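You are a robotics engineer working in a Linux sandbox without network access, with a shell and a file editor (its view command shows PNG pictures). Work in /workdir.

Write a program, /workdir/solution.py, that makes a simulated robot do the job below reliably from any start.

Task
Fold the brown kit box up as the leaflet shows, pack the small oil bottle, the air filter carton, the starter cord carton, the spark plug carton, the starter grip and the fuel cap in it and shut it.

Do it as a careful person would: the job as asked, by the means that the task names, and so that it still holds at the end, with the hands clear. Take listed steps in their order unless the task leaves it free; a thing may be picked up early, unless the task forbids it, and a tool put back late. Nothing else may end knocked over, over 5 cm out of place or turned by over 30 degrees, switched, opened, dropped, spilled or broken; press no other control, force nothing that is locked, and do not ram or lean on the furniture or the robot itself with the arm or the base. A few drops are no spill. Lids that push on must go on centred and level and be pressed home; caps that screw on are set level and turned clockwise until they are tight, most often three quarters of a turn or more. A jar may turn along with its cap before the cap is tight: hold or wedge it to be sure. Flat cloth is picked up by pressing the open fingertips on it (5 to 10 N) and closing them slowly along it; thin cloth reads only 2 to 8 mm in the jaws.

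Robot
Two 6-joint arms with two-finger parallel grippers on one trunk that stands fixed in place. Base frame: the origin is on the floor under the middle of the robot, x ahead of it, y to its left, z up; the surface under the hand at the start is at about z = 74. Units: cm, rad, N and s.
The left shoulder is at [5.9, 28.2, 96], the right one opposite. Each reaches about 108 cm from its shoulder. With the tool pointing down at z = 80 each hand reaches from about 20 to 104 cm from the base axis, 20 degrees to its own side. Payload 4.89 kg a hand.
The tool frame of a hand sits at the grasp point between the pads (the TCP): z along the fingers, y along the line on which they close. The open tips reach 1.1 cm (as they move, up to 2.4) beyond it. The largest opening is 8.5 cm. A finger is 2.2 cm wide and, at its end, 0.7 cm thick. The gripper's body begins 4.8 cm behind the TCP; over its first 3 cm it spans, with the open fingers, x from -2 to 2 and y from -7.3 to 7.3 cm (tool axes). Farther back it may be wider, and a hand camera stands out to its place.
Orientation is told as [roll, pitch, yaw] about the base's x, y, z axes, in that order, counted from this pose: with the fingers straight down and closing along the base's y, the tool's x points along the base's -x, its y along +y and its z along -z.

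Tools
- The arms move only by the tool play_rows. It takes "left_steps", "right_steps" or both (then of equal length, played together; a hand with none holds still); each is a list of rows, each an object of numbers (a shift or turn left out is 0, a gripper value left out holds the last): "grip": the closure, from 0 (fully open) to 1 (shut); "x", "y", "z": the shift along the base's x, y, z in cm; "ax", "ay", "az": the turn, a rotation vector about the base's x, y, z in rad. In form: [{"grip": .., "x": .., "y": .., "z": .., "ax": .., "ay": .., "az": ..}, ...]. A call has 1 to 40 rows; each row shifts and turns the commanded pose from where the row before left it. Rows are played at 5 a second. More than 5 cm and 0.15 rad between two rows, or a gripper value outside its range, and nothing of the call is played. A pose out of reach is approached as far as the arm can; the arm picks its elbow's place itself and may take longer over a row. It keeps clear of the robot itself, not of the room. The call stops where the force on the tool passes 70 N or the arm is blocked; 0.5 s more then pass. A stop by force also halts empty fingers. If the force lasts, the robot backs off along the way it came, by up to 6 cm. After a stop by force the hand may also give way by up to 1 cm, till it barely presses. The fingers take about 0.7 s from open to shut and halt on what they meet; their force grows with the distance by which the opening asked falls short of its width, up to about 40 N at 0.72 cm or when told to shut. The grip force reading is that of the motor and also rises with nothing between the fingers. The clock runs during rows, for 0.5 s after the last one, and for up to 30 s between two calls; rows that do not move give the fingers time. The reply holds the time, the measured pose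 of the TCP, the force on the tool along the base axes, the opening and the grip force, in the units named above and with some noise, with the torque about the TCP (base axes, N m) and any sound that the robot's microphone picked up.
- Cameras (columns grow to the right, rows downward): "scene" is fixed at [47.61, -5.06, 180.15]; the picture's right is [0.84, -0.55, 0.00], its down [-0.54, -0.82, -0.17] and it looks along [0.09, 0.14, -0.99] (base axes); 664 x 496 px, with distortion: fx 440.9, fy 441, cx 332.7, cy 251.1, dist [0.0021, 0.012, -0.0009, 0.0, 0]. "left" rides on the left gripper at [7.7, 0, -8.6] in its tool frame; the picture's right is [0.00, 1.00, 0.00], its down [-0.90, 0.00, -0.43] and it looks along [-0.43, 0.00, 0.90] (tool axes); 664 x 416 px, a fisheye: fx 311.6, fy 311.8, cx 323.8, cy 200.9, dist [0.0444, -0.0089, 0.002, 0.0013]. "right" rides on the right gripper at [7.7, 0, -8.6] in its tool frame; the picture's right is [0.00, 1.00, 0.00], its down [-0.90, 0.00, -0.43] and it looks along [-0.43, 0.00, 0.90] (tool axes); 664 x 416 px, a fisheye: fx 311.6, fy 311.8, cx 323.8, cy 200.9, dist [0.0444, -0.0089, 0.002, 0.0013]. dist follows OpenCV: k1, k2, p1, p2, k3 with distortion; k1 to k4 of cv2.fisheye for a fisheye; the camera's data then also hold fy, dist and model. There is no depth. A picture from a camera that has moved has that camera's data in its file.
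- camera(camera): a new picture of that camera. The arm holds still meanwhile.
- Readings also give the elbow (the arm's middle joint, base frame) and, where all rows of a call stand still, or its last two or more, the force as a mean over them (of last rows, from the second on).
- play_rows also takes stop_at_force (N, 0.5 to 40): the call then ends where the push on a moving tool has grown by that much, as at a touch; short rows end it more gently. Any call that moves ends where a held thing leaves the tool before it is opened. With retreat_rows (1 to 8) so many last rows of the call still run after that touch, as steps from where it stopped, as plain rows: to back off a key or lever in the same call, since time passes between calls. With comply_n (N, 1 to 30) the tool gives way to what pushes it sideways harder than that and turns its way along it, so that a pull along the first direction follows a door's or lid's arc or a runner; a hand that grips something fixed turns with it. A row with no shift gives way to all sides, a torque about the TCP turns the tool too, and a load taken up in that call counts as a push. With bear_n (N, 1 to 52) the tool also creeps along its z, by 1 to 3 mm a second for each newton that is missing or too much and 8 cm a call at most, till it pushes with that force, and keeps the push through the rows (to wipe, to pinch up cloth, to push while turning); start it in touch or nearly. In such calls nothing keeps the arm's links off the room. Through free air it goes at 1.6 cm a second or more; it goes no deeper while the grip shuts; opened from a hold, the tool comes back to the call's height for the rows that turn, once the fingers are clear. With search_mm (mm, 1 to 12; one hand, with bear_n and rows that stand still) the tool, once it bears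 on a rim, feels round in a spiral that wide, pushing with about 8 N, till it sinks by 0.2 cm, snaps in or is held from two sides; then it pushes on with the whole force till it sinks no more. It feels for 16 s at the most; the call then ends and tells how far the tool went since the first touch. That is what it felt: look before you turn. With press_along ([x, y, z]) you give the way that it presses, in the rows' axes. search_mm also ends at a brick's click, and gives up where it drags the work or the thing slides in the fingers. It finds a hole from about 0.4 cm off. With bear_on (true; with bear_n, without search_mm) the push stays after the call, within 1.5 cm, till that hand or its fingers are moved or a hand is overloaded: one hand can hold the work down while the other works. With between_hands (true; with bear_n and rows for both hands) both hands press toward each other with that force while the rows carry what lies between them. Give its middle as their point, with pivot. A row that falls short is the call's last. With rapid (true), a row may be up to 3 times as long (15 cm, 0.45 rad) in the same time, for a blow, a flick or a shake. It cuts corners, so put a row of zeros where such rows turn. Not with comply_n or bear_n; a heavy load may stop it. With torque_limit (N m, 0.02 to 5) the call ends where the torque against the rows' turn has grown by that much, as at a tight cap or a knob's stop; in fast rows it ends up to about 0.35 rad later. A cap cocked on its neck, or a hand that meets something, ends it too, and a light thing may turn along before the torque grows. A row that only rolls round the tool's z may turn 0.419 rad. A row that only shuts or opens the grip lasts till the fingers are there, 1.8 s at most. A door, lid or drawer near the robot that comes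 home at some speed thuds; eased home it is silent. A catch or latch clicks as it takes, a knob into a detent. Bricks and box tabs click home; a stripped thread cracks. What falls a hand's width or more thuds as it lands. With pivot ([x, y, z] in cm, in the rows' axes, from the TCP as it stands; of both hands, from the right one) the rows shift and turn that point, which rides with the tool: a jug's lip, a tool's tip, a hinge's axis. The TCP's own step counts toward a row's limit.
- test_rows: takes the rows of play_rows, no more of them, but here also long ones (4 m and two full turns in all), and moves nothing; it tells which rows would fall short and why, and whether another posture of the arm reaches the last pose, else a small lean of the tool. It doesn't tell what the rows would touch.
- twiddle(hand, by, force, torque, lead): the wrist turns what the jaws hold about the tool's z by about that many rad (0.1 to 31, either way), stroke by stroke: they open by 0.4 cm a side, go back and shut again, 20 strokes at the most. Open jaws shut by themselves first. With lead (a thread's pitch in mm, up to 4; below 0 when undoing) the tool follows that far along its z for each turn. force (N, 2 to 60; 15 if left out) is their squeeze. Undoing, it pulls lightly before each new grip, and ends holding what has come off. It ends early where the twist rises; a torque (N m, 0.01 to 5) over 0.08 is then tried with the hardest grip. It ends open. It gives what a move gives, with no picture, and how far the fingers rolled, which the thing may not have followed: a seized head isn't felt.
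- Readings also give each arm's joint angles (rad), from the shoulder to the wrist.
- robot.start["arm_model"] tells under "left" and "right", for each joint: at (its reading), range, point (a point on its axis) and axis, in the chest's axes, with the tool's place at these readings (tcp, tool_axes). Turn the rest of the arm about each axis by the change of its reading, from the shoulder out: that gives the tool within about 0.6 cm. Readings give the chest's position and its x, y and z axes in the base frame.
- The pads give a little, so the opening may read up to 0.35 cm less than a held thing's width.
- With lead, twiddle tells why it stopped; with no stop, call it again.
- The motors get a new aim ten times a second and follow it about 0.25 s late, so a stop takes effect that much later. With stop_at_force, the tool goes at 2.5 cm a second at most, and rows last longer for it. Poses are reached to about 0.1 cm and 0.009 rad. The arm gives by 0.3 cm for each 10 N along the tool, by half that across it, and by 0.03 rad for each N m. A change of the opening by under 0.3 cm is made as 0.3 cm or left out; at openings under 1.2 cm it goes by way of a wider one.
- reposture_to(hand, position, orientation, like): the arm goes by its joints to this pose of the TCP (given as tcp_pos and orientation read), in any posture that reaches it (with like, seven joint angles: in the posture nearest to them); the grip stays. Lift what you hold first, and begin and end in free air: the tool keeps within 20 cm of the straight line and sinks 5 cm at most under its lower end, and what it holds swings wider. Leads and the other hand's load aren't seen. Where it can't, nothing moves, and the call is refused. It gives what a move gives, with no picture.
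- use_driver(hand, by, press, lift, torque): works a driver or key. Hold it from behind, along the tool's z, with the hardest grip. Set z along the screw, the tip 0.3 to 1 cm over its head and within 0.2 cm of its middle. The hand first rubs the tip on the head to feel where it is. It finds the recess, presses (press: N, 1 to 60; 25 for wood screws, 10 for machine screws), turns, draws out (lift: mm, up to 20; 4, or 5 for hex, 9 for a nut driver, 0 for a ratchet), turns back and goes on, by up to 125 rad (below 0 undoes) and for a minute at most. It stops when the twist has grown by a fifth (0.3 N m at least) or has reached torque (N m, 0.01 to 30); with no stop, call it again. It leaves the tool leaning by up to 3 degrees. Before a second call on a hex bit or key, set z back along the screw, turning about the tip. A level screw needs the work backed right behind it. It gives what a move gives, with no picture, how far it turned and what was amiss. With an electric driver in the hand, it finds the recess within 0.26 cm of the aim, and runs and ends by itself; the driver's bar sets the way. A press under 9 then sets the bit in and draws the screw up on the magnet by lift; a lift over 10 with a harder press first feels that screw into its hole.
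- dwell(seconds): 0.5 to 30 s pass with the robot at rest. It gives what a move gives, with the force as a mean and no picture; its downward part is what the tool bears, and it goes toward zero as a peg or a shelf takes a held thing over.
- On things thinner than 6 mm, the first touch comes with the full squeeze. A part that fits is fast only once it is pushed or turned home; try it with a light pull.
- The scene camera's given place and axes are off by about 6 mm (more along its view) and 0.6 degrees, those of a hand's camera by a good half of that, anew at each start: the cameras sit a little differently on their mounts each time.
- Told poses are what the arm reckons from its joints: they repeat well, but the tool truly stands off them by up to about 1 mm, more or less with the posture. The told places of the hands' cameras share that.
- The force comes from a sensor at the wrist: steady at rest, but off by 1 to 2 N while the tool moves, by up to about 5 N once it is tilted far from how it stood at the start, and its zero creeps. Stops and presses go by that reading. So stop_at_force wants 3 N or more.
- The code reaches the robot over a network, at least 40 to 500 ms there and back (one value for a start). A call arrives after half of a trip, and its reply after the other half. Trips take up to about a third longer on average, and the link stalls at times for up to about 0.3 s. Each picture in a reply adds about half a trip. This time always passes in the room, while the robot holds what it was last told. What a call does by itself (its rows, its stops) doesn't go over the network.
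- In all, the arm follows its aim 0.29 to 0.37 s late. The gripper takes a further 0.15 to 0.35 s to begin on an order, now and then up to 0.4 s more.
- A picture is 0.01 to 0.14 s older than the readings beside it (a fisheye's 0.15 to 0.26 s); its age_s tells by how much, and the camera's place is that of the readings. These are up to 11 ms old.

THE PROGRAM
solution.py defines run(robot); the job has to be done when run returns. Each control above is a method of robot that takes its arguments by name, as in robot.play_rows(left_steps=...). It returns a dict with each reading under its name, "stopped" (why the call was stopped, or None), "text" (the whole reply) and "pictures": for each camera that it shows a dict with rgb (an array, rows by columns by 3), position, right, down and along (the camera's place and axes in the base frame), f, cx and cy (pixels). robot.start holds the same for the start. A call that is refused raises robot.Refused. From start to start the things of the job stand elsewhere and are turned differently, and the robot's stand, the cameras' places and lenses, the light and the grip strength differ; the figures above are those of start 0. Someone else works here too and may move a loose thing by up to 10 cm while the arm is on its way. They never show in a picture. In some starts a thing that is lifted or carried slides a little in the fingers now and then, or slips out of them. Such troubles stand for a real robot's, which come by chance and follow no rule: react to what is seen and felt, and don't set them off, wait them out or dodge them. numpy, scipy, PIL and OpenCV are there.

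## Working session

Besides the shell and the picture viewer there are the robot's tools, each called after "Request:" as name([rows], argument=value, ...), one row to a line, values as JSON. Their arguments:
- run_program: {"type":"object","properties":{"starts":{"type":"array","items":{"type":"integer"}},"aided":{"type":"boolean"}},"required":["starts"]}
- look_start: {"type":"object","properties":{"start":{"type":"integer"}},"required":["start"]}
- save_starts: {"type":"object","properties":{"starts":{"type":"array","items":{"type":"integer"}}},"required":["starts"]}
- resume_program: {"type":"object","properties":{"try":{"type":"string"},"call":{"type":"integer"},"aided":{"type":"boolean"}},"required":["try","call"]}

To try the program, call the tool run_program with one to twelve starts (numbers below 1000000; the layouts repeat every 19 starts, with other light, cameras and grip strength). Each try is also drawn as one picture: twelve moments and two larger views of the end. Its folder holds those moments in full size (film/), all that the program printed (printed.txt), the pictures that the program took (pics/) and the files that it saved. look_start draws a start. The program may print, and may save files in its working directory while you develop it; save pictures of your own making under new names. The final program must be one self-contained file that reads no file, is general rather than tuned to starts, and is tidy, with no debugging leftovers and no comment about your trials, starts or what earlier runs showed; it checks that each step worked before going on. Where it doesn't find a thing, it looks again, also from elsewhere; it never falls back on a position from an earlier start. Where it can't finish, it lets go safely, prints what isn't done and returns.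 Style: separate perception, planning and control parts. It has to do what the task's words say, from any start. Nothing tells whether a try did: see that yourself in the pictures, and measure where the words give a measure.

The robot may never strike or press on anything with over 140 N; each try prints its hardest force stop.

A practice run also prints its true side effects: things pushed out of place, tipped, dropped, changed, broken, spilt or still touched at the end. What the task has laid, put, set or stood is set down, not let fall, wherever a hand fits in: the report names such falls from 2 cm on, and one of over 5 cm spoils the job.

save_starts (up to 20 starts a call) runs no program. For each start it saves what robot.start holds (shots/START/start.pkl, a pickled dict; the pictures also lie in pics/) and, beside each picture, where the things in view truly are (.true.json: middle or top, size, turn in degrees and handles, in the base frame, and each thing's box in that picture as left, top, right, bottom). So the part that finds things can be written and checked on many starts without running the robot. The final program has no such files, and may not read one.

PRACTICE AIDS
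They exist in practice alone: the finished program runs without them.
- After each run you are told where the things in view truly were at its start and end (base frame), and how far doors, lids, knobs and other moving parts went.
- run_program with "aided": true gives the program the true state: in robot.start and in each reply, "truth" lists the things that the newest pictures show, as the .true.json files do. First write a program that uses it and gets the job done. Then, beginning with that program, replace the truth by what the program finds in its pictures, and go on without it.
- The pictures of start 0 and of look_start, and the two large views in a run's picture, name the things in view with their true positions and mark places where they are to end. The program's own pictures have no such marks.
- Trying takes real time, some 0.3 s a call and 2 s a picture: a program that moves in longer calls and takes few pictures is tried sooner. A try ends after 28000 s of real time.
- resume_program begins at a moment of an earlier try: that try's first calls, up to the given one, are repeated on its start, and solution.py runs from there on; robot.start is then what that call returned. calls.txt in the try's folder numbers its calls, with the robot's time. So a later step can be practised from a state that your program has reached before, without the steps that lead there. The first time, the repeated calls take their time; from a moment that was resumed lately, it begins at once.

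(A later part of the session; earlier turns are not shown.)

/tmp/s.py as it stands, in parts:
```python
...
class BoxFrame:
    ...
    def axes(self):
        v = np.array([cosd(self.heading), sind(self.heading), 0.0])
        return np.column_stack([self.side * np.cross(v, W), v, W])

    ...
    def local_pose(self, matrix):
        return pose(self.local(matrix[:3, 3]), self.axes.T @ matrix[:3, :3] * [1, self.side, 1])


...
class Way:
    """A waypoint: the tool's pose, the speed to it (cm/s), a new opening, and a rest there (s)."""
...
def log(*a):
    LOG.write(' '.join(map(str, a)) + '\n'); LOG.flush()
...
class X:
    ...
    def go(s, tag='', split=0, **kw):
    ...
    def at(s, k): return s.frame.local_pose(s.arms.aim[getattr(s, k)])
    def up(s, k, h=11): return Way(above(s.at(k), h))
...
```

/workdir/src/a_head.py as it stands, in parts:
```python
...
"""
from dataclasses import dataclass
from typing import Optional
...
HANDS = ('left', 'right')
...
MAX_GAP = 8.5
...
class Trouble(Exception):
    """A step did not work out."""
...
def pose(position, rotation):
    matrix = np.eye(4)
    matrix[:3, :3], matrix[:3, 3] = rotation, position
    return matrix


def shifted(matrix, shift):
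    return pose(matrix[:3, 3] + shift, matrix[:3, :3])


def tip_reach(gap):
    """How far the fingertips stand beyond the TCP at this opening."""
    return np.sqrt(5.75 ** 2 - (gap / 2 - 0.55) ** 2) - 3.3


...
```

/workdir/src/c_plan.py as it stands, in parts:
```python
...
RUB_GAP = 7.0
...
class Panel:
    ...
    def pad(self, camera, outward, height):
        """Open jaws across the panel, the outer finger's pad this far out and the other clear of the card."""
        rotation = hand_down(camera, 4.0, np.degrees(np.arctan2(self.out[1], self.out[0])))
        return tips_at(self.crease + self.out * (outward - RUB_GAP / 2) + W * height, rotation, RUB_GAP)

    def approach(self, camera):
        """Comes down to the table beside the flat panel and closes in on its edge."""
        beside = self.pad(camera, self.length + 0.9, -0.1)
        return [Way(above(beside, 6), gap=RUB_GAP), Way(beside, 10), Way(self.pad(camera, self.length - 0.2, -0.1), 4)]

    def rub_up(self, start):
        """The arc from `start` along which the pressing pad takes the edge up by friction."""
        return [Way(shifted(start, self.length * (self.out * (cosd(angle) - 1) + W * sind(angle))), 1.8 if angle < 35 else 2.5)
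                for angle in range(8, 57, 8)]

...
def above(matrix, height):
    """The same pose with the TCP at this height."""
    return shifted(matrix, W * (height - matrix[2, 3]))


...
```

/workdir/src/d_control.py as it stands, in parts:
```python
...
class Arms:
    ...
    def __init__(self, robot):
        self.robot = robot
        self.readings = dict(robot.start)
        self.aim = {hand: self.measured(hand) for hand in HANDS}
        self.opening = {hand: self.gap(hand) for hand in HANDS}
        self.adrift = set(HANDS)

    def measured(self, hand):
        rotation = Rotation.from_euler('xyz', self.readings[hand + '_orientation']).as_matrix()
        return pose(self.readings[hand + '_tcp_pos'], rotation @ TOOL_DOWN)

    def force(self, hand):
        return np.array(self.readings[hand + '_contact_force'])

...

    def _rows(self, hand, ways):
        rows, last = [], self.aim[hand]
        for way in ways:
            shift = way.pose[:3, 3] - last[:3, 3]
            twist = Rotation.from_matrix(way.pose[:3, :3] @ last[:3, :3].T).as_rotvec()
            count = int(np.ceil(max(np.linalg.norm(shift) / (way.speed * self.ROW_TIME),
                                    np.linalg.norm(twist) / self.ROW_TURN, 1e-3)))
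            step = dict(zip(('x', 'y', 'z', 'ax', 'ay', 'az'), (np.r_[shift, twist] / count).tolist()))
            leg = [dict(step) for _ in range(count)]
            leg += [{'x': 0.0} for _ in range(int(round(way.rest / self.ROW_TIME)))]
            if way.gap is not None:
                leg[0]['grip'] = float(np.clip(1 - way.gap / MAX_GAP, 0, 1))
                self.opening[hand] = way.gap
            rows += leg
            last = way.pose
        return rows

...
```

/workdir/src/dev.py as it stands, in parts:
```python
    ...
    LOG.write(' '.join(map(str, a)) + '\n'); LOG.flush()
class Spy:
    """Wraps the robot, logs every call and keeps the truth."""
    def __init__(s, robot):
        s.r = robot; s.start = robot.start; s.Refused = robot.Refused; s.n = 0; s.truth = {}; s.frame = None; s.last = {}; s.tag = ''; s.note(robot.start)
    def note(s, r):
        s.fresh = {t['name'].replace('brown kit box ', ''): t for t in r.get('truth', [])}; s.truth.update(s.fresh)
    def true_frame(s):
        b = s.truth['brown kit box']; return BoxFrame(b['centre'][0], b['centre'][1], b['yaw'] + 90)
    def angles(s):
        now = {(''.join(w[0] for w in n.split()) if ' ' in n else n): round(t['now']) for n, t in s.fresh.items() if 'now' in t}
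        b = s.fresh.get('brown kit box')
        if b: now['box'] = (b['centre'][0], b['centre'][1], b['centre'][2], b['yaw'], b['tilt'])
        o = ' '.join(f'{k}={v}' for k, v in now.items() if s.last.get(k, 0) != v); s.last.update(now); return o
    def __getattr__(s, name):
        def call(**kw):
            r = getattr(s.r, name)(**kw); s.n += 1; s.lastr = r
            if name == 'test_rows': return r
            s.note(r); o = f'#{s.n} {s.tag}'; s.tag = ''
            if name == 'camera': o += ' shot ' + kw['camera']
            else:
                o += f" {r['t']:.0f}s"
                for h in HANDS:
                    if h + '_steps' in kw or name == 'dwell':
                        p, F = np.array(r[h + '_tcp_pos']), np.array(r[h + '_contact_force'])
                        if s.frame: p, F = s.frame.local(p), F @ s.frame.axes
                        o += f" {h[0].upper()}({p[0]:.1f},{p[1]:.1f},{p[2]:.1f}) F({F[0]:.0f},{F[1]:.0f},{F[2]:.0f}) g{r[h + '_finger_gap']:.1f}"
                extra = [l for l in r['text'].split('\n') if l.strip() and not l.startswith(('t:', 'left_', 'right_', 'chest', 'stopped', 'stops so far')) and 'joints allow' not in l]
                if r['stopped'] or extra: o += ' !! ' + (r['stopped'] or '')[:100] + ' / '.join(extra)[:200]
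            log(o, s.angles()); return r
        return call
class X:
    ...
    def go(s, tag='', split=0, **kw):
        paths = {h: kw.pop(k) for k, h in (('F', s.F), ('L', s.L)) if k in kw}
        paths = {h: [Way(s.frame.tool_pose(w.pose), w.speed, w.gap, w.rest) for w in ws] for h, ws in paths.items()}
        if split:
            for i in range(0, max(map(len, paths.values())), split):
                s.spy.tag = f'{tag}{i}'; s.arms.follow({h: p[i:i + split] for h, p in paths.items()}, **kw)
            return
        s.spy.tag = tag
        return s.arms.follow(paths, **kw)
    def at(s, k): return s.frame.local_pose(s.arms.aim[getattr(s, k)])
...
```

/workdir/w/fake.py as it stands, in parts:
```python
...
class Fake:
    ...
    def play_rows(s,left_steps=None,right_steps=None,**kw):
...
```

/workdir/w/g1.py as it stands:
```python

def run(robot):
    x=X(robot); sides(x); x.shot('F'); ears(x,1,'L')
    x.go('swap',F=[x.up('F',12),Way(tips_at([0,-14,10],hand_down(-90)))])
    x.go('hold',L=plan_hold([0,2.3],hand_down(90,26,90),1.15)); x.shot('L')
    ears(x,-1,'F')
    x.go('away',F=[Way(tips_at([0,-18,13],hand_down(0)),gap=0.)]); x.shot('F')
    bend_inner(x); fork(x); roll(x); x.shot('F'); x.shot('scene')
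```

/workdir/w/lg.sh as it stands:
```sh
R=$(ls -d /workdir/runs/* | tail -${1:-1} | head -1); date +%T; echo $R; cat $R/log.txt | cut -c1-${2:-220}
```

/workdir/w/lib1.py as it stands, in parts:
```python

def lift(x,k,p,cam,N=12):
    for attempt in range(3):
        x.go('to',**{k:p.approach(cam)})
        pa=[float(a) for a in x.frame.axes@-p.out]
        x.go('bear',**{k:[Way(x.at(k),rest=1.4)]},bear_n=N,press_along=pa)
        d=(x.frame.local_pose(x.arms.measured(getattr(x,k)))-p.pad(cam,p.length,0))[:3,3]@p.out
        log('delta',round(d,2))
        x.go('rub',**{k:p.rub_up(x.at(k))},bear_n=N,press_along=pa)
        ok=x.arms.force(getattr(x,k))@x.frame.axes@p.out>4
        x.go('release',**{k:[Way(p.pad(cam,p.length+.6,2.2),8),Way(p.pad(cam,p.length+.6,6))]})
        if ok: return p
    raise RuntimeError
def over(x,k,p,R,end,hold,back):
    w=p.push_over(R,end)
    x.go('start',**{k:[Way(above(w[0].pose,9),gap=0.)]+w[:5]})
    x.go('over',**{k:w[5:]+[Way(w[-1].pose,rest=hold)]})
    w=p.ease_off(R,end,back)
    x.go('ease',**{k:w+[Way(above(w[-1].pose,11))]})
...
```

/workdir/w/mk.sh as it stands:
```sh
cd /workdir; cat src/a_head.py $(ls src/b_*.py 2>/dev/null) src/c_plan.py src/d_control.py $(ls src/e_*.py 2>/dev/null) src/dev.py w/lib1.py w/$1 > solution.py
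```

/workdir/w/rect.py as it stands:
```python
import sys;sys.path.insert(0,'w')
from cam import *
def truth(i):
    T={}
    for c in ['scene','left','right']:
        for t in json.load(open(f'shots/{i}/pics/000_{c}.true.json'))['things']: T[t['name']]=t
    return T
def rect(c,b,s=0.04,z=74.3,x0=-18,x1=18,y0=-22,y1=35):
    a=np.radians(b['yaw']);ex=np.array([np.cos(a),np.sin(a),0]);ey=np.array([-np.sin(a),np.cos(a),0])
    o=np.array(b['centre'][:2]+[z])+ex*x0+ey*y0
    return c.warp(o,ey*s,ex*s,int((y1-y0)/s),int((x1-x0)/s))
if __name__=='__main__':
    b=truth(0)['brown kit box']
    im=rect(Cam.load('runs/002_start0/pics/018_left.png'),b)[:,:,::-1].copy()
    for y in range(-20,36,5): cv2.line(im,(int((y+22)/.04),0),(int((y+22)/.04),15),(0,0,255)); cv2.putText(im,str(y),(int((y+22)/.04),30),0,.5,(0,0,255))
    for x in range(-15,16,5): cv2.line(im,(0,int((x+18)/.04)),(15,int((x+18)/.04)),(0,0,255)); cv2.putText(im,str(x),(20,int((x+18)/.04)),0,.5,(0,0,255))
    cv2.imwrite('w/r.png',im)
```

```bash
cd /workdir && cat w/starts.txt | cut -c1-200 | head -60; cat w/fake.py; nproc; free -g
```

```text
0 L [69.04, 28.07, 98.6] R [56.73, -18.76, 97.92] cam [ 47.61  -5.06 180.15] [-0.01, -0.0, 95.98]
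     brown kit box [68.6, 5.3, 74.1] [21.3, 16.3, 0.3] -144.0
     small oil bottle [61.6, -22.2, 75.0] [8.0, 3.6, 2.1] 160.0
     brown kit box inside [68.7, 5.2, 74.3] [18.6, 12.6] -144.0
     air filter carton [68.3, 42.8, 75.0] [5.8, 4.2, 2.0] -172.0
     starter cord carton [58.7, 36.1, 75.0] [6.6, 3.0, 2.0] 86.0
     spark plug carton [75.8, 30.7, 75.1] [8.0, 2.2, 2.2] 69.0
     starter grip [61.5, -40.6, 74.9] [6.2, 3.0, 1.8] 167.0
     fuel cap [52.4, -13.2, 75.0] [4.1, 4.1, 2.1] -36.0
1 L [62.55, 33.72, 104.42] R [64.48, -24.65, 97.34] cam [  6.12  60.06 138.56] [-0.01, -0.01, 96.0]
     brown kit box [68.8, 8.1, 74.1] [21.3, 16.3, 0.3] -176.0
     small oil bottle [52.2, -22.7, 75.0] [8.0, 3.6, 2.1] 149.0
     brown kit box inside [68.8, 8.0, 74.3] [18.6, 12.6] -176.0
     air filter carton [66.3, 44.5, 75.0] [5.8, 4.2, 2.0] 85.0
     starter cord carton [68.0, 34.6, 75.0] [6.6, 3.0, 2.0] 164.0
     spark plug carton [53.7, 37.6, 75.1] [8.0, 2.2, 2.2] 40.0
     starter grip [59.1, -34.7, 74.9] [6.2, 3.0, 1.8] 82.0
     fuel cap [86.4, -24.9, 75.0] [4.1, 4.1, 2.1] 152.0
2 L [54.64, 28.43, 97.75] R [63.56, -18.97, 105.34] cam [ 30.3  -72.37 140.76] [-0.0, -0.01, 96.0]
     brown kit box [66.2, 12.3, 74.1] [21.3, 16.3, 0.3] 145.0
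     small oil bottle [70.7, -21.9, 75.0] [8.0, 3.6, 2.1] 117.0
     brown kit box inside [66.1, 12.1, 74.3] [18.6, 12.6] 145.0
     air filter carton [79.7, 44.1, 75.0] [5.8, 4.2, 2.0] -143.0
     starter cord carton [58.0, 36.5, 75.0] [6.6, 3.0, 2.0] -25.0
     spark plug carton [50.0, 48.6, 75.1] [8.0, 2.2, 2.2] -77.0
     starter grip [91.0, -29.2, 74.9] [6.2, 3.0, 1.8] -140.0
     fuel cap [76.5, -33.9, 75.0] [4.1, 4.1, 2.1] 28.0
3 L [66.55, 21.31, 104.55] R [52.01, -20.92, 108.03] cam [ 15.19 101.23 159.77] [0.0, -0.01, 96.01]
     brown kit box [63.8, 0.4, 74.1] [21.3, 16.3, 0.3] 175.0
     small oil bottle [67.3, -43.8, 75.0] [8.0, 3.6, 2.1] -121.0
     brown kit box inside [63.8, 0.2, 74.3] [18.6, 12.6] 175.0
     air filter carton [61.5, 29.9, 75.0] [5.8, 4.2, 2.0] -140.0
     starter cord carton [76.8, 22.8, 75.0] [6.6, 3.0, 2.0] 122.0
     spark plug carton [50.1, 30.6, 75.1] [8.0, 2.2, 2.2] 68.0
     starter grip [83.0, -34.8, 74.9] [6.2, 3.0, 1.8] 67.0
     fuel cap [51.3, -42.6, 75.0] [4.1, 4.1, 2.1] -44.0
4 L [53.9, 28.05, 103.05] R [58.77, -21.43, 100.77] cam [ 25.01 -73.35 146.1 ] [0.01, -0.02, 96.0]
     brown kit box [64.4, 8.4, 74.1] [21.3, 16.3, 0.3] -179.0
     small oil bottle [76.1, -42.4, 75.0] [8.0, 3.6, 2.1] 160.0
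     brown kit box inside [64.4, 8.2, 74.3] [18.6, 12.6] -179.0
     air filter carton [81.6, 31.7, 75.0] [5.8, 4.2, 2.0] 82.0
     starter cord carton [56.7, 35.0, 75.0] [6.6, 3.0, 2.0] 38.0
     spark plug carton [48.7, 31.8, 75.1] [8.0, 2.2, 2.2] 99.0
     starter grip [81.1, -28.2, 74.9] [6.2, 3.0, 1.8] -42.0
     fuel cap [56.1, -30.8, 75.0] [4.1, 4.1, 2.1] -113.0
5 L [53.74, 15.89, 99.9] R [70.41, -39.3, 99.77] cam [ 25.33 -16.37 181.25] [0.01, -0.01, 95.99]
     brown kit box [54.6, 2.2, 74.1] [21.3, 16.3, 0.3] 167.0
     small oil bottle [42.4, -40.8, 75.0] [8.0, 3.6, 2.1] -146.0
     brown kit box inside [54.6, 2.0, 74.3] [18.6, 12.6] 167.0
     air filter carton [58.6, 30.6, 75.0] [5.8, 4.2, 2.0] -59.0
     starter cord carton [73.0, 26.2, 75.0] [6.6, 3.0, 2.0] 52.0
     spark plug carton [39.4, 35.7, 75.1] [8.0, 2.2, 2.2] 80.0
     starter grip [62.6, -35.5, 74.9] [6.2, 3.0, 1.8] 147.0
     fuel cap [71.4, -33.5, 75.0] [4.1, 4.1, 2.1] 179.0
6 L [58.12, 23.77, 103.56] R [60.72, -22.93, 101.49] cam [ 28.49   5.98 179.35] [-0.01, 0.01, 95.99]
     brown kit box [59.8, -9.1, 74.1] [21.3, 16.3, 0.3] -8.0
     small oil bottle [52.9, -35.0, 75.0] [8.0, 3.6, 2.1] -68.0
     brown kit box inside [59.9, -9.0, 74.3] [18.6, 12.6] -8.0
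     air filter carton [45.6, 30.6, 75.0] [5.8, 4.2, 2.0] -67.0
     starter cord carton [54.8, 41.4, 75.0] [6.6, 3.0, 2.0] -17.0
"""dry run: python w/fake.py START  -> reach and clearance of solution.py's calls"""
import sys,pickle,json,os,numpy as np
sys.path.insert(0,'/workdir/w')
from kin import Arm,clear,Rot
from rect import truth
class Fake:
    class Refused(Exception): pass
    def __init__(s,i,verbose=True):
        s.start=pickle.load(open(f'/workdir/shots/{i}/start.pkl','rb')); s.start['truth']=list(truth(i).values()); s.v=verbose
        s.arm={h:Arm(h) for h in('left','right')}; s.T={}; s.g={}; s.t=0; s.n=0; s.worst=[]
        for h in s.arm:
            T=np.eye(4);T[:3,3]=s.start[h+'_tcp_pos'];T[:3,:3]=Rot.from_euler('xyz',s.start[h+'_orientation']).as_matrix()@np.diag([-1,1,-1]);s.T[h]=T;s.g[h]=8.5;s.arm[h].ik(T)
    def reply(s):
        r=dict(t=s.t,stopped=None,text='',truth=s.start['truth'])
        for h in s.arm:
            r[h+'_tcp_pos']=s.T[h][:3,3].tolist(); r[h+'_orientation']=Rot.from_matrix(s.T[h][:3,:3]@np.diag([-1,1,-1])).as_euler('xyz').tolist(); r[h+'_contact_force']=[0,0,0]; r[h+'_finger_gap']=s.g[h]
        return r
    def play_rows(s,left_steps=None,right_steps=None,**kw):
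        s.n+=1; S={h:r for h,r in(('left',left_steps),('right',right_steps)) if r}; N=len(next(iter(S.values()))); c=(99,);e=0;j7=0;low=99
        for k in range(N):
            for h,rows in S.items():
                r=rows[k]; d=np.array([r.get(a,0) for a in('x','y','z','ax','ay','az')]); assert np.linalg.norm(d[:3])<=5.001 and np.linalg.norm(d[3:])<=.1501,d
                s.T[h][:3,3]+=d[:3]; s.T[h][:3,:3]=Rot.from_rotvec(d[3:]).as_matrix()@s.T[h][:3,:3]
                if 'grip' in r: s.g[h]=8.5*(1-r['grip'])
                e=max(e,s.arm[h].ik(s.T[h])); j7=max(j7,abs(s.arm[h].q[5]))
            B=[s.arm[h].balls(s.g[h]) for h in s.arm]; q=clear(*B); c=min(c,(round(q[0],1),k,tuple(map(int,q[1])))); low=min(low,min((b[:-8,2]-b[:-8,3]).min() for b in B)-74)
        s.t+=N*.2+.8; s.worst.append((c[0],e))
        if s.v and (c[0]<6 or e>.1 or j7>2.8 or low<1.5): print(f'call {s.n}: clear {c} reach {e:.1f} j7 {j7:.2f} low {low:.1f}')
        return s.reply()
    def dwell(s,seconds): s.n+=1; s.t+=seconds; return s.reply()
    def camera(s,camera): s.n+=1; return dict(pictures=s.start['pictures'],truth=s.start['truth'])
if __name__=='__main__':
    os.chdir('/workdir'); f=Fake(int(sys.argv[1])); src=open('solution.py').read().replace('raise RuntimeError','pass').replace('@p.out>4','@p.out>-4').replace("'log.txt'","'/tmp/log.txt'"); import types; m=types.ModuleType('sol'); sys.modules['sol']=m; exec(src,m.__dict__); m.run(f); print('calls',f.n,'time',f.t)
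2
               total        used        free      shared  buff/cache   available
Mem:               3           0           3           0           0           3
Swap:              0           0           0
```

```bash
cd /workdir && python - <<'E'
import re
s=open('src/c_plan.py').read()
s=s.replace('''    def rub_up(self, start):''','''    def rub_up(self, start, end):''').replace("for angle in range(8, 57, 8)]","for angle in range(8, end + 1, 8)]")
s=s.replace('''        return [Way(above(beside, 6), gap=RUB_GAP), Way(beside, 10), Way(self.pad(camera, self.length - 0.2, -0.1), 4)]''','''        return [Way(above(beside, 4), gap=RUB_GAP), Way(beside, 10), Way(self.pad(camera, self.length - 0.2, -0.1), 4)]''')
open('src/c_plan.py','w').write(s)
s=open('w/lib1.py').read()
a=s.index('def lift'); b=s.index('def over')
s=s[:a]+'''def lift(x,k,p,cam,N=12):
    h=getattr(x,k); pa=[float(a) for a in x.frame.axes@-p.out]
    x.go('to',**{k:[Way(above(p.approach(cam)[0].pose,7),gap=RUB_GAP)]+p.approach(cam)[1:]})
    for attempt,end in enumerate((32,48,48,48)):
        x.go('bear',**{k:[Way(x.at(k),rest=1.0)]},bear_n=N,press_along=pa)
        d=(x.frame.local_pose(x.arms.measured(h))-p.pad(cam,p.length,0))[:3,3]@p.out
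        log('delta',round(d,2))
        x.go('rub',**{k:p.rub_up(x.at(k),end)},bear_n=N,press_along=pa)
        f=x.arms.force(h)
        x.go('release',**{k:[Way(p.pad(cam,p.length+.9,2.0),10)]})
        df=np.linalg.norm(f-x.arms.force(h)); log('df',round(df,1))
        if df>2: return
        x.go('again',**{k:p.approach(cam)[1:]})
    raise RuntimeError
'''+s[b:]
s=s.replace("x.go('start',**{k:[Way(above(w[0].pose,9),gap=0.)]+w[:5]})","x.go('start',**{k:[x.up(k,8),Way(above(w[0].pose,8),gap=0.)]+w[:5]})")
open('w/lib1.py','w').write(s)
s=open('w/fake.py').read().replace(".replace('@p.out>4','@p.out>-4')",".replace('df>2','df>-2')")
open('w/fake.py','w').write(s)
E
sh w/mk.sh g1.py; python w/fake.py 4; python w/fake.py 3
```

```text
call 2: clear (np.float64(4.6), 5, (30, 25)) reach 0.0 j7 0.96 low 2.2
call 3: clear (np.float64(4.6), 0, (30, 25)) reach 0.0 j7 0.96 low 2.2
call 4: clear (np.float64(4.7), 0, (30, 25)) reach 0.0 j7 0.97 low 2.2
call 5: clear (np.float64(5.6), 0, (30, 25)) reach 0.0 j7 0.95 low 2.2
call 10: clear (np.float64(5.5), 5, (26, 29)) reach 0.0 j7 1.15 low 2.2
call 11: clear (np.float64(5.5), 0, (26, 29)) reach 0.0 j7 1.15 low 2.2
call 12: clear (np.float64(5.4), 5, (26, 29)) reach 0.0 j7 1.15 low 2.2
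call 55: clear (np.float64(5.4), 0, (26, 25)) reach 0.0 j7 0.17 low 4.6
call 56: clear (np.float64(4.1), 1, (26, 25)) reach 0.0 j7 0.23 low 4.6
call 57: clear (np.float64(4.7), 0, (26, 25)) reach 0.0 j7 0.23 low 4.6
call 58: clear (np.float64(5.3), 0, (26, 25)) reach 0.0 j7 0.22 low 4.6
call 59: clear (np.float64(5.7), 0, (26, 25)) reach 0.0 j7 0.22 low 4.6
call 61: clear (np.float64(4.9), 0, (26, 25)) reach 0.0 j7 0.22 low 4.6
call 62: clear (np.float64(5.9), 0, (26, 25)) reach 0.0 j7 0.22 low 4.6
calls 64 time 139.00000000000003
call 2: clear (np.float64(4.6), 5, (30, 25)) reach 0.0 j7 0.94 low 2.2
call 3: clear (np.float64(4.6), 0, (30, 25)) reach 0.0 j7 0.94 low 2.2
call 4: clear (np.float64(4.7), 0, (30, 25)) reach 0.0 j7 0.95 low 2.2
call 5: clear (np.float64(5.6), 0, (30, 25)) reach 0.0 j7 0.93 low 2.2
call 10: clear (np.float64(5.5), 5, (26, 29)) reach 0.0 j7 1.15 low 2.2
call 11: clear (np.float64(5.5), 0, (26, 29)) reach 0.0 j7 1.14 low 2.2
call 12: clear (np.float64(5.4), 5, (26, 29)) reach 0.0 j7 1.14 low 2.2
call 55: clear (np.float64(5.4), 0, (26, 25)) reach 0.0 j7 0.19 low 4.6
call 56: clear (np.float64(4.1), 1, (26, 25)) reach 0.0 j7 0.25 low 4.6
call 57: clear (np.float64(4.7), 0, (26, 25)) reach 0.0 j7 0.24 low 4.6
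call 58: clear (np.float64(5.3), 0, (26, 25)) reach 0.0 j7 0.24 low 4.6
call 59: clear (np.float64(5.7), 0, (26, 25)) reach 0.0 j7 0.24 low 4.6
call 61: clear (np.float64(4.9), 0, (26, 25)) reach 0.0 j7 0.24 low 4.6
call 62: clear (np.float64(5.9), 0, (26, 25)) reach 0.0 j7 0.24 low 4.6
calls 64 time 138.8
```

Request:
run_program(starts=[4,3], aided=true)

```text
start 4: the program crashed; ended at 68 s after 26 calls; force stops 0; side effects: kit box is still touched; kit box right side is still touched; kit box right back ear is still touched; picture: runs/026_start4/film.png
truly, at the start (base frame, cm): brown kit box middle [64.4, 8.4, 74.1], turned -179.0 degrees; small oil bottle middle [76.1, -42.4, 75.0], turned 160.0 degrees; brown kit box inside top [64.4, 8.2, 74.3], turned -179.0 degrees; air filter carton middle [81.6, 31.7, 75.0], turned 82.0 degrees; starter cord carton middle [56.7, 35.0, 75.0], turned 38.0 degrees; spark plug carton middle [48.7, 31.8, 75.1], turned 99.0 degrees; starter grip middle [81.1, -28.2, 74.9], turned -42.0 degrees; fuel cap middle [56.1, -30.8, 75.0], turned -113.0 degrees; brown kit box lid flap middle [64.7, -22.3, 74.1], turned to 0.0 degrees (shut 90.0, open 0.0); brown kit box right lid wing middle [52.4, -13.0, 74.1], turned to 0.0 degrees (shut 90.0, open 0.0); brown kit box lid middle [64.6, -12.5, 74.1], turned to 0.0 degrees (shut 90.0, open 0.0); brown kit box right front ear middle [51.1, 19.0, 74.1], turned to -0.0 degrees (shut 90.0, open 0.0); brown kit box inner wall middle [64.2, 24.9, 74.1], turned to -0.0 degrees (shut 90.0, open 0.0); brown kit box wall top middle [64.2, 22.0, 74.1], turned to -0.0 degrees (shut 90.0, open 0.0); brown kit box front wall middle [64.3, 19.1, 74.1], turned to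 -0.0 degrees (shut 90.0, open 0.0); brown kit box back wall middle [64.5, -2.3, 74.1], turned to -0.0 degrees (shut 90.0, open 0.0)
truly, at the end (base frame, cm): brown kit box middle [64.5, 8.6, 74.1], turned -180.0 degrees; small oil bottle middle [76.1, -42.4, 75.0], turned 160.0 degrees; brown kit box inside top [64.5, 8.4, 74.3], turned -180.0 degrees; air filter carton middle [81.6, 31.7, 75.0], turned 82.0 degrees; spark plug carton middle [48.7, 31.8, 75.1], turned 99.0 degrees; starter grip middle [81.1, -28.2, 74.9], turned -42.0 degrees; fuel cap middle [56.1, -30.8, 75.0], turned -113.0 degrees; brown kit box right back ear middle [54.8, 3.4, 76.7], turned to 158.0 degrees (shut 90.0, open 0.0); brown kit box right side middle [53.8, 8.5, 76.7], turned to 88.0 degrees (shut 90.0, open 0.0); brown kit box front wall middle [64.5, 19.3, 74.2], turned to 0.1 degrees (shut 90.0, open 0.0); brown kit box wall top middle [64.5, 22.2, 74.2], turned to -0.0 degrees (shut 90.0, open 0.0); brown kit box left side middle [75.4, 8.6, 76.7], turned to 84.9 degrees (shut 90.0, open 0.0); brown kit box back wall middle [64.5, -2.2, 74.2], turned to 0.0 degrees (shut 90.0, open 0.0); brown kit box left back ear middle [72.6, 0.6, 76.9], turned to 87.5 degrees (shut 90.0, open 0.0); brown kit box inner wall middle [64.5, 25.0, 74.2], turned to -0.0 degrees (shut 90.0, open 0.0); brown kit box left front ear middle [76.1, 19.2, 76.6], turned to -15.1 degrees (shut 90.0, open 0.0)
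truly, parts that move: brown kit box lid flap turns from 90 (shut) to 0 (open) degrees: 0 at the start, 0 to 0 on the way, 0 at the end; brown kit box right lid wing turns from 90 (shut) to 0 (open) degrees: 0 at the start, 0 to 0 on the way, 0 at the end; brown kit box lid turns from 90 (shut) to 0 (open) degrees: 0 at the start, 0 to 0 on the way, 0 at the end; brown kit box right front ear turns from 90 (shut) to 0 (open) degrees: -0 at the start, -53.4 to -0 on the way, -24.3 at the end; brown kit box inner wall turns from 90 (shut) to 0 (open) degrees: -0 at the start, -0 to -0 on the way, -0 at the end; brown kit box wall top turns from 90 (shut) to 0 (open) degrees: -0 at the start, -0 to -0 on the way, -0 at the end; brown kit box front wall turns from 90 (shut) to 0 (open) degrees: -0 at the start, -0 to 0.1 on the way, 0.1 at the end; brown kit box back wall turns from 90 (shut) to 0 (open) degrees: -0 at the start, -0 to 0.1 on the way, 0 at the end
Traceback (most recent call last):
  File "solution.py", line 442, in run
    x=X(robot); sides(x); x.shot('F'); ears(x,1,'L')
                                       ~~~~^^^^^^^^^
  File "solution.py", line 411, in ears
    x.go('sweep',**{k:w[:9]}); x.go('pinch',**{k:w[9:11]}); x.go('off',**{k:w[11:]})
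                               ~~~~^^^^^^^^^^^^^^^^^^^^^^^
  File "solution.py", line 376, in go
    return s.arms.follow(paths, **kw)
           ~~~~~~~~~~~~~^^^^^^^^^^^^^
  File "solution.py", line 315, in follow
    raise Trouble(reply['stopped'] or short[0])
<run_path>.Trouble: stopped in row 6 (right hand): the held thing left the tool; the commanded pose is now the measured one

start 3: the program crashed; ended at 62 s after 26 calls; force stops 1, the hardest at 70 N; side effects: kit box is still touched; picture: runs/026_start3/film.png
truly, at the start (base frame, cm): brown kit box middle [63.8, 0.4, 74.1], turned 175.0 degrees; small oil bottle middle [67.3, -43.8, 75.0], turned -121.0 degrees; brown kit box inside top [63.8, 0.2, 74.3], turned 175.0 degrees; air filter carton middle [61.5, 29.9, 75.0], turned -140.0 degrees; starter cord carton middle [76.8, 22.8, 75.0], turned 122.0 degrees; spark plug carton middle [50.1, 30.6, 75.1], turned 68.0 degrees; starter grip middle [83.0, -34.8, 74.9], turned 67.0 degrees; fuel cap middle [51.3, -42.6, 75.0], turned -44.0 degrees; brown kit box inner wall middle [65.2, 16.8, 74.1], turned to -0.0 degrees (shut 90.0, open 0.0); brown kit box wall top middle [65.0, 14.0, 74.1], turned to -0.0 degrees (shut 90.0, open 0.0); brown kit box front wall middle [64.7, 11.1, 74.1], turned to -0.0 degrees (shut 90.0, open 0.0); brown kit box right lid wing middle [49.8, -19.7, 74.1], turned to 0.0 degrees (shut 90.0, open 0.0); brown kit box left front ear middle [77.9, 9.9, 74.1], turned to -0.0 degrees (shut 90.0, open 0.0); brown kit box right front ear middle [51.6, 12.3, 74.1], turned to -0.0 degrees (shut 90.0, open 0.0); brown kit box lid middle [61.9, -20.4, 74.1], turned to 0.0 degrees (shut 90.0, open 0.0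); brown kit box right back ear middle [49.7, -9.1, 74.1], turned to 0.0 degrees (shut 90.0, open 0.0)
truly, at the end (base frame, cm): brown kit box middle [63.9, 0.4, 74.1], turned 175.0 degrees; small oil bottle middle [67.3, -43.8, 75.0], turned -121.0 degrees; brown kit box inside top [63.9, 0.3, 74.3], turned 175.0 degrees; air filter carton middle [61.5, 29.9, 75.0], turned -140.0 degrees; starter cord carton middle [76.8, 22.8, 75.0], turned 122.0 degrees; spark plug carton middle [50.1, 30.6, 75.1], turned 68.0 degrees; starter grip middle [83.0, -34.8, 74.9], turned 67.0 degrees; fuel cap middle [51.3, -42.6, 75.0], turned -44.0 degrees; brown kit box left back ear middle [74.7, -11.1, 76.6], turned to -19.1 degrees (shut 90.0, open 0.0); brown kit box front wall middle [64.8, 11.1, 74.2], turned to 0.0 degrees (shut 90.0, open 0.0); brown kit box right side middle [53.1, 1.4, 76.7], turned to 86.9 degrees (shut 90.0, open 0.0); brown kit box left side middle [74.7, -0.5, 76.7], turned to 85.5 degrees (shut 90.0, open 0.0); brown kit box wall top middle [65.1, 14.0, 74.2], turned to -0.0 degrees (shut 90.0, open 0.0); brown kit box left lid wing middle [74.1, -21.8, 74.2], turned to -0.0 degrees (shut 90.0, open 0.0); brown kit box back wall middle [62.9, -10.3, 74.2], turned to 0.1 degrees (shut 90.0, open 0.0); brown kit box inner wall middle [65.3, 16.8, 74.2], turned to -0.0 degrees (shut 90.0, open 0.0)
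truly, parts that move: brown kit box inner wall turns from 90 (shut) to 0 (open) degrees: -0 at the start, -0 to -0 on the way, -0 at the end; brown kit box wall top turns from 90 (shut) to 0 (open) degrees: -0 at the start, -0 to -0 on the way, -0 at the end; brown kit box front wall turns from 90 (shut) to 0 (open) degrees: -0 at the start, -0 to -0 on the way, 0 at the end; brown kit box right lid wing turns from 90 (shut) to 0 (open) degrees: 0 at the start, 0 to 0 on the way, 0 at the end; brown kit box left front ear turns from 90 (shut) to 0 (open) degrees: -0 at the start, -46 to -0 on the way, -19.1 at the end; brown kit box right front ear turns from 90 (shut) to 0 (open) degrees: -0 at the start, -55.8 to -0 on the way, -25.9 at the end; brown kit box lid turns from 90 (shut) to 0 (open) degrees: 0 at the start, 0 to 0 on the way, 0 at the end; brown kit box right back ear turns from 90 (shut) to 0 (open) degrees: 0 at the start, -55.7 to 0 on the way, -25.9 at the end
Traceback (most recent call last):
  File "solution.py", line 442, in run
    x=X(robot); sides(x); x.shot('F'); ears(x,1,'L')
                                       ~~~~^^^^^^^^^
  File "solution.py", line 411, in ears
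    x.go('sweep',**{k:w[:9]}); x.go('pinch',**{k:w[9:11]}); x.go('off',**{k:w[11:]})
    ~~~~^^^^^^^^^^^^^^^^^^^^^
  File "solution.py", line 376, in go
    return s.arms.follow(paths, **kw)
           ~~~~~~~~~~~~~^^^^^^^^^^^^^
  File "solution.py", line 315, in follow
    raise Trouble(reply['stopped'] or short[0])
<run_path>.Trouble: stopped in row 7 (right hand): the force on the tool passed its limit at 70 N (the readings are from after the stop); the commanded pose is now the measured one
```

```bash
cd /workdir && sh w/lg.sh 2 150; sh w/lg.sh 1 150; ls -la --time-style=full-iso runs/*/log.txt | tail -3
```

```text
07:40:10
/workdir/runs/026_start3
#1 hold 3s L(-0.0,-2.5,2.4) F(4,0,22) g0.0 R(13.4,2.0,11.1) F(0,0,0) g7.1 box=(63.8, 0.4, 74.1, 175.0, 0)
#2 to 5s R(12.3,1.5,1.8) F(3,-1,2) g7.1 
#3 bear 7s R(12.1,1.5,1.8) F(9,0,1) g7.3 box=(63.9, 0.4, 74.1, 175.0, 0)
delta -0.29
#4 rub 9s R(11.2,1.6,4.5) F(-1,0,1) g7.1 rs=8 box=(64.0, 0.4, 74.1, 175.0, 0)
#5 release 10s R(13.1,1.4,4.0) F(-1,0,-0) g7.1 
df 0.9
#6 again 12s R(12.3,1.5,1.8) F(2,0,2) g7.1 
#7 bear 14s R(11.9,1.5,1.8) F(11,2,1) g7.3 
delta -0.51
#8 rub 17s R(10.0,1.6,5.4) F(3,0,-2) g7.1 rs=54
#9 release 18s R(13.2,1.4,4.1) F(-1,0,1) g7.1 rs=24
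df 5.0
#10 start 21s R(14.8,3.1,5.1) F(3,0,-2) g0.0 rs=53
#11 over 28s R(7.5,3.0,4.3) F(3,-0,9) g0.0 rs=154 rbe=-56 rfe=-56
#12 ease 30s R(12.9,3.1,11.0) F(-0,-1,-0) g0.0 rs=87 rbe=-26 rfe=-26
#13 cross 32s R(-13.3,2.5,10.0) F(0,1,0) g0.0 
#14 to 34s R(-12.4,1.5,1.8) F(-9,-1,-0) g7.2 
#15 bear 36s R(-12.3,1.6,1.8) F(-11,-1,-0) g7.3 ls=1 box=(63.9, 0.4, 74.1, 175.0, 0)
delta -0.07
#16 rub 39s R(-11.4,1.5,4.5) F(-1,0,-0) g7.0 ls=8
#17 release 40s R(-13.3,1.5,3.9) F(-0,1,-0) g7.0 
df 0.9
#18 again 41s R(-12.3,1.5,1.8) F(-5,2,0) g7.1 
#19 bear 43s R(-12.1,1.5,1.9) F(-11,-0,1) g7.3 ls=10
delta -0.23
#20 rub 46s R(-10.4,1.5,5.4) F(-4,0,-3) g7.1 ls=54
#21 release 48s R(-13.2,1.6,4.0) F(0,0,-0) g7.0 ls=24
df 5.1
#22 start 50s R(-14.8,3.0,5.3) F(-4,0,-2) g0.0 ls=57
#23 over 58s R(-7.7,3.0,4.6) F(-2,-0,12) g0.0 ls=151 lbe=-46 lfe=-46
#24 ease 60s R(-12.8,3.0,11.0) F(0,-0,-1) g0.0 ls=86 lbe=-19 lfe=-19
#25  shot left 
#26 sweep 62s R(-18.1,11.8,6.1) F(-0,-0,0) g5.0 !! stopped in row 7 (right hand): the force on the tool passed its limit at 70 N (the readings are fro
07:40:10
/workdir/runs/026_start4
#1 hold 3s L(0.0,-2.5,2.3) F(6,0,24) g0.0 R(13.3,2.0,11.1) F(1,0,0) g7.0 box=(64.4, 8.4, 74.1, -179.0, 0)
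#2 to 5s R(12.3,1.5,1.8) F(5,1,4) g7.1 
#3 bear 7s R(12.1,1.5,1.8) F(11,1,5) g7.2 box=(64.5, 8.4, 74.1, -179.0, 0)
delta -0.26
#4 rub 10s R(11.2,1.5,4.4) F(1,-0,0) g7.0 rs=6 box=(64.6, 8.4, 74.1, -179.0, 0)
#5 release 11s R(13.3,1.5,3.9) F(1,-0,-0) g7.0 
df 0.7
#6 again 13s R(12.2,1.4,1.9) F(2,-1,2) g7.1 
#7 bear 15s R(11.9,1.5,1.8) F(11,2,3) g7.2 
delta -0.42
#8 rub 18s R(10.3,1.6,5.4) F(3,-0,-2) g7.0 rs=51
#9 release 19s R(13.2,1.5,4.1) F(0,-0,0) g7.0 rs=22
df 3.9
#10 start 22s R(14.9,3.1,5.3) F(7,2,-0) g0.0 rs=52 box=(64.7, 8.5, 74.1, -179.0, 0)
#11 over 29s R(7.6,3.0,4.4) F(5,-0,10) g0.0 rs=153 rbe=-53 rfe=-53
#12 ease 31s R(12.9,3.0,11.0) F(2,-0,-0) g0.0 rs=87 rbe=-24 rfe=-24
#13 cross 34s R(-13.2,2.5,10.0) F(0,-0,-0) g0.0 
#14 to 36s R(-12.4,1.5,1.9) F(-8,-0,-0) g7.1 ls=1 box=(64.6, 8.5, 74.1, -179.0, 0)
#15 bear 38s R(-12.3,1.6,1.9) F(-11,-1,0) g7.2 box=(64.5, 8.5, 74.1, -179.0, 0)
delta -0.07
#16 rub 40s R(-11.5,1.6,4.5) F(-7,0,-0) g7.1 ls=32 box=(64.5, 8.4, 74.1, -180.0, 0)
#17 release 42s R(-13.2,1.5,3.9) F(1,-0,1) g7.0 ls=10 box=(64.5, 8.5, 74.1, -180.0, 0)
df 8.3
#18 start 45s R(-15.0,3.1,5.7) F(-8,0,4) g0.0 ls=46 box=(64.3, 8.4, 74.1, -180.0, 0)
#19 over 52s R(-7.6,3.0,4.7) F(0,1,14) g0.0 ls=149 lbe=-37 lfe=-37
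#20 ease 54s R(-12.8,3.0,10.9) F(2,-1,-0) g0.0 ls=85 lbe=-15 lfe=-15
#21  shot left box=(64.4, 8.4, 74.1, -180.0, 0)
#22 sweep 58s R(-9.0,7.4,4.9) F(0,1,0) g5.0 lbe=114 ls=91
#23 pinch 61s R(-10.1,5.5,5.2) F(1,0,0) g1.7 lbe=160 ls=87 box=(64.4, 8.5, 74.1, -180.0, 0)
#24 off 62s R(-10.1,5.5,10.0) F(1,-0,0) g1.7 lbe=88 ls=85
#25 sweep 66s R(9.0,7.3,4.8) F(1,1,0) g5.0 rbe=111 rs=92
#26 pinch 68s R(10.1,5.5,5.2) F(0,0,1) g1.7 !! stopped in row 6 (right hand): the held thing left the tool; the commanded pose is now the measured  rb
-rw-r--r-- 1 agent agent 1731 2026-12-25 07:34:24.489344888 +0000 runs/025_start4/log.txt
-rw-r--r-- 1 agent agent 1639 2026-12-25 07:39:19.759241468 +0000 runs/026_start3/log.txt
-rw-r--r-- 1 agent agent 1927 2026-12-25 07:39:38.121398444 +0000 runs/026_start4/log.txt
```

View /workdir/runs/026_start3/film.png

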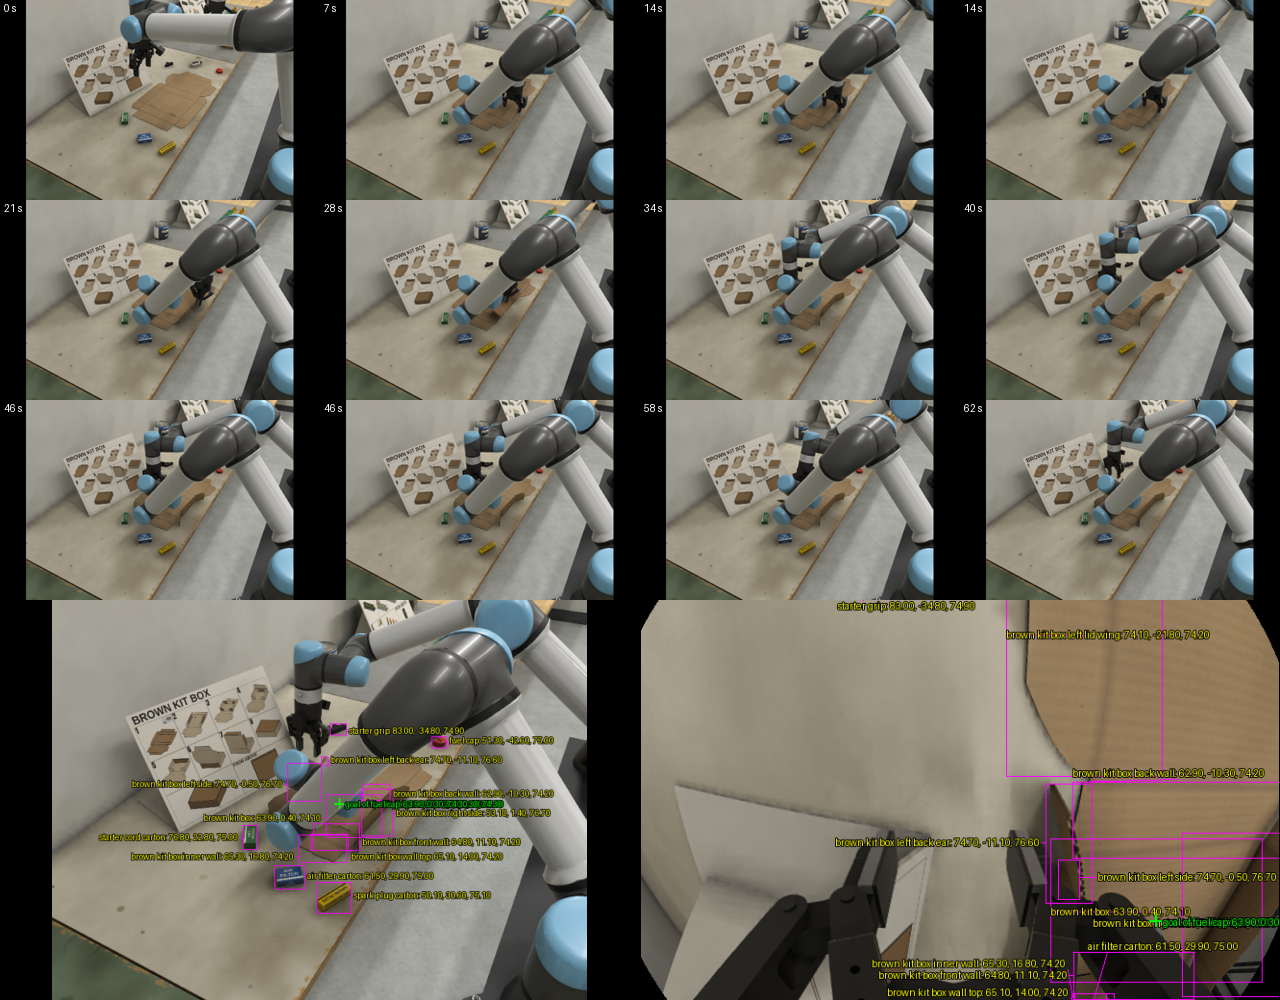

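```bash
cd /workdir && python - <<'E'
s=open('src/d_control.py').read()
a=s.index('    def _rows(self')
s=s[:a]+'''    def _samples(self, hand, ways):
        """One pose and opening (or None) for each row."""
        samples, last = [], self.aim[hand]
        for way in ways:
            step = difference(last, way.pose)
            count = int(np.ceil(max(np.linalg.norm(step[:3]) / (way.speed * self.ROW_TIME),
                                    np.linalg.norm(step[3:]) / self.ROW_TURN, 1e-3)))
            samples += [(between(last, way.pose, (k + 1) / count), None if k else way.gap) for k in range(count)]
            samples += [(way.pose, None)] * int(round(way.rest / self.ROW_TIME))
            last = way.pose
        return samples

    def _rows(self, hand, samples):
        rows, last = [], self.aim[hand]
        for target, gap in samples:
            rows.append(dict(zip(('x', 'y', 'z', 'ax', 'ay', 'az'), difference(last, target).tolist())))
            if gap is not None:
                rows[-1]['grip'] = float(np.clip(1 - gap / MAX_GAP, 0, 1))
            last = target
        return rows

    def follow(self, paths, carrying=False, **options):
        """Plays the hands' waypoints together. Tells whether an asked-for force stop came."""
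        samples = {hand: self._samples(hand, ways) for hand, ways in paths.items()}
        total = max(map(len, samples.values()))
        for line in samples.values():
            line += [(line[-1][0], None)] * (total - len(line))
        done = 0
        while done < total:
            batch = {hand: line[done:done + self.CALL_ROWS] for hand, line in samples.items()}
            reply = self.robot.play_rows(**{hand + '_steps': self._rows(hand, batch[hand]) for hand in batch}, **options)
            self.readings.update(reply)
            stop = reply['stopped'] or next((line for line in reply['text'].splitlines() if 'out of reach' in line), None)
            if stop is None:
                self.aim.update({hand: batch[hand][-1][0] for hand in batch})
                done += self.CALL_ROWS
                continue
            self.aim.update({hand: self.measured(hand) for hand in paths})
            if 'stop_at_force' in options and 'as was asked' in stop:
                return True
            if carrying or 'left the tool' not in stop:
                raise Trouble(stop)
            done += int(re.search(r'row (\\d+)', stop).group(1))
            samples = {hand: self._rejoined(hand, line, done) for hand, line in samples.items()}
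            total = max(map(len, samples.values()))
            for line in samples.values():
                line += [(line[-1][0], None)] * (total - len(line))
            done = 0
        for hand in paths:
            if 'bear_n' in options:
                self.adrift.add(hand)
                self.aim[hand] = shifted(self.measured(hand), -self.GIVE * self.force(hand))
            elif hand in self.adrift and np.linalg.norm(self.force(hand)) < 2.0:
                self.adrift.remove(hand)
                self.aim[hand] = self.measured(hand)
        return False

    def _rejoined(self, hand, line, done):
        """What is left of a path after a harmless stop, from where the hand stands."""
        gaps = [gap for _, gap in line[:done] if gap is not None]
        return self._samples(hand, [Way(line[done - 1][0], gap=gaps[-1] if gaps else None)]) + line[done:]
'''
s=s.replace("        self.opening = {hand: self.gap(hand) for hand in HANDS}\n","")
open('src/d_control.py','w').write(s)
s=open('src/a_head.py').read()
s=s.replace("from dataclasses import dataclass","import re\nfrom dataclasses import dataclass")
s=s.replace('''def tip_reach(gap):''','''def difference(first, second):
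    """The shift and the rotation vector (rad) from one pose to another."""
    return np.r_[second[:3, 3] - first[:3, 3], Rotation.from_matrix(second[:3, :3] @ first[:3, :3].T).as_rotvec()]


def between(first, second, part):
    step = difference(first, second) * part
    return pose(first[:3, 3] + step[:3], Rotation.from_rotvec(step[3:]).as_matrix() @ first[:3, :3])


def tip_reach(gap):''')
open('src/a_head.py','w').write(s)
s=open('src/dev.py').read()
s=s.replace("class Spy:","import os\nlog(os.getcwd())\nclass Spy:")
open('src/dev.py','w').write(s)
s=open('w/lib1.py').read()
s=s.replace("if df>2: return","if df>2 and attempt: return").replace("log('delta',round(d,2))","x.spy.tag=f'd={d:.2f} '").replace("; log('df',round(df,1))","; x.spy.tag=f'df={df:.1f} '")
open('w/lib1.py','w').write(s)
s=open('src/dev.py').read()
s=s.replace("s.spy.tag = tag\n","s.spy.tag += tag\n")
open('src/dev.py','w').write(s)
E
sed -i "s/.replace('df>2','df>-2')/.replace('df>2 and','df>-2 and')/" w/fake.py
sh w/mk.sh g1.py; python w/fake.py 4 | tail -1; grep -E "^[0-9]|brown kit box \[" w/starts.txt | cut -c1-70 | paste - - | awk '{print $1, $(NF-6),$(NF-5),$NF}'
```

```text
calls 76 time 163.8
0 [68.6, 5.3, -144.0
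1 [68.8, 8.1, -176.0
2 [66.2, 12.3, 145.0
3 [63.8, 0.4, 175.0
4 [64.4, 8.4, -179.0
5 [54.6, 2.2, 167.0
6 [59.8, -9.1, -8.0
7 [59.9, 16.8, 160.0
8 [69.1, 8.6, 175.0
9 [75.9, 3.4, -169.0
10 [62.2, 14.7, 153.0
11 [62.7, -1.5, -162.0
12 [55.9, 17.7, -165.0
13 [55.4, 10.7, 169.0
14 [70.7, 8.8, -177.0
15 [55.2, -2.7, -168.0
16 [74.1, -6.5, 22.0
17 [74.3, -5.8, -164.0
18 [69.0, 6.2, 175.0
```

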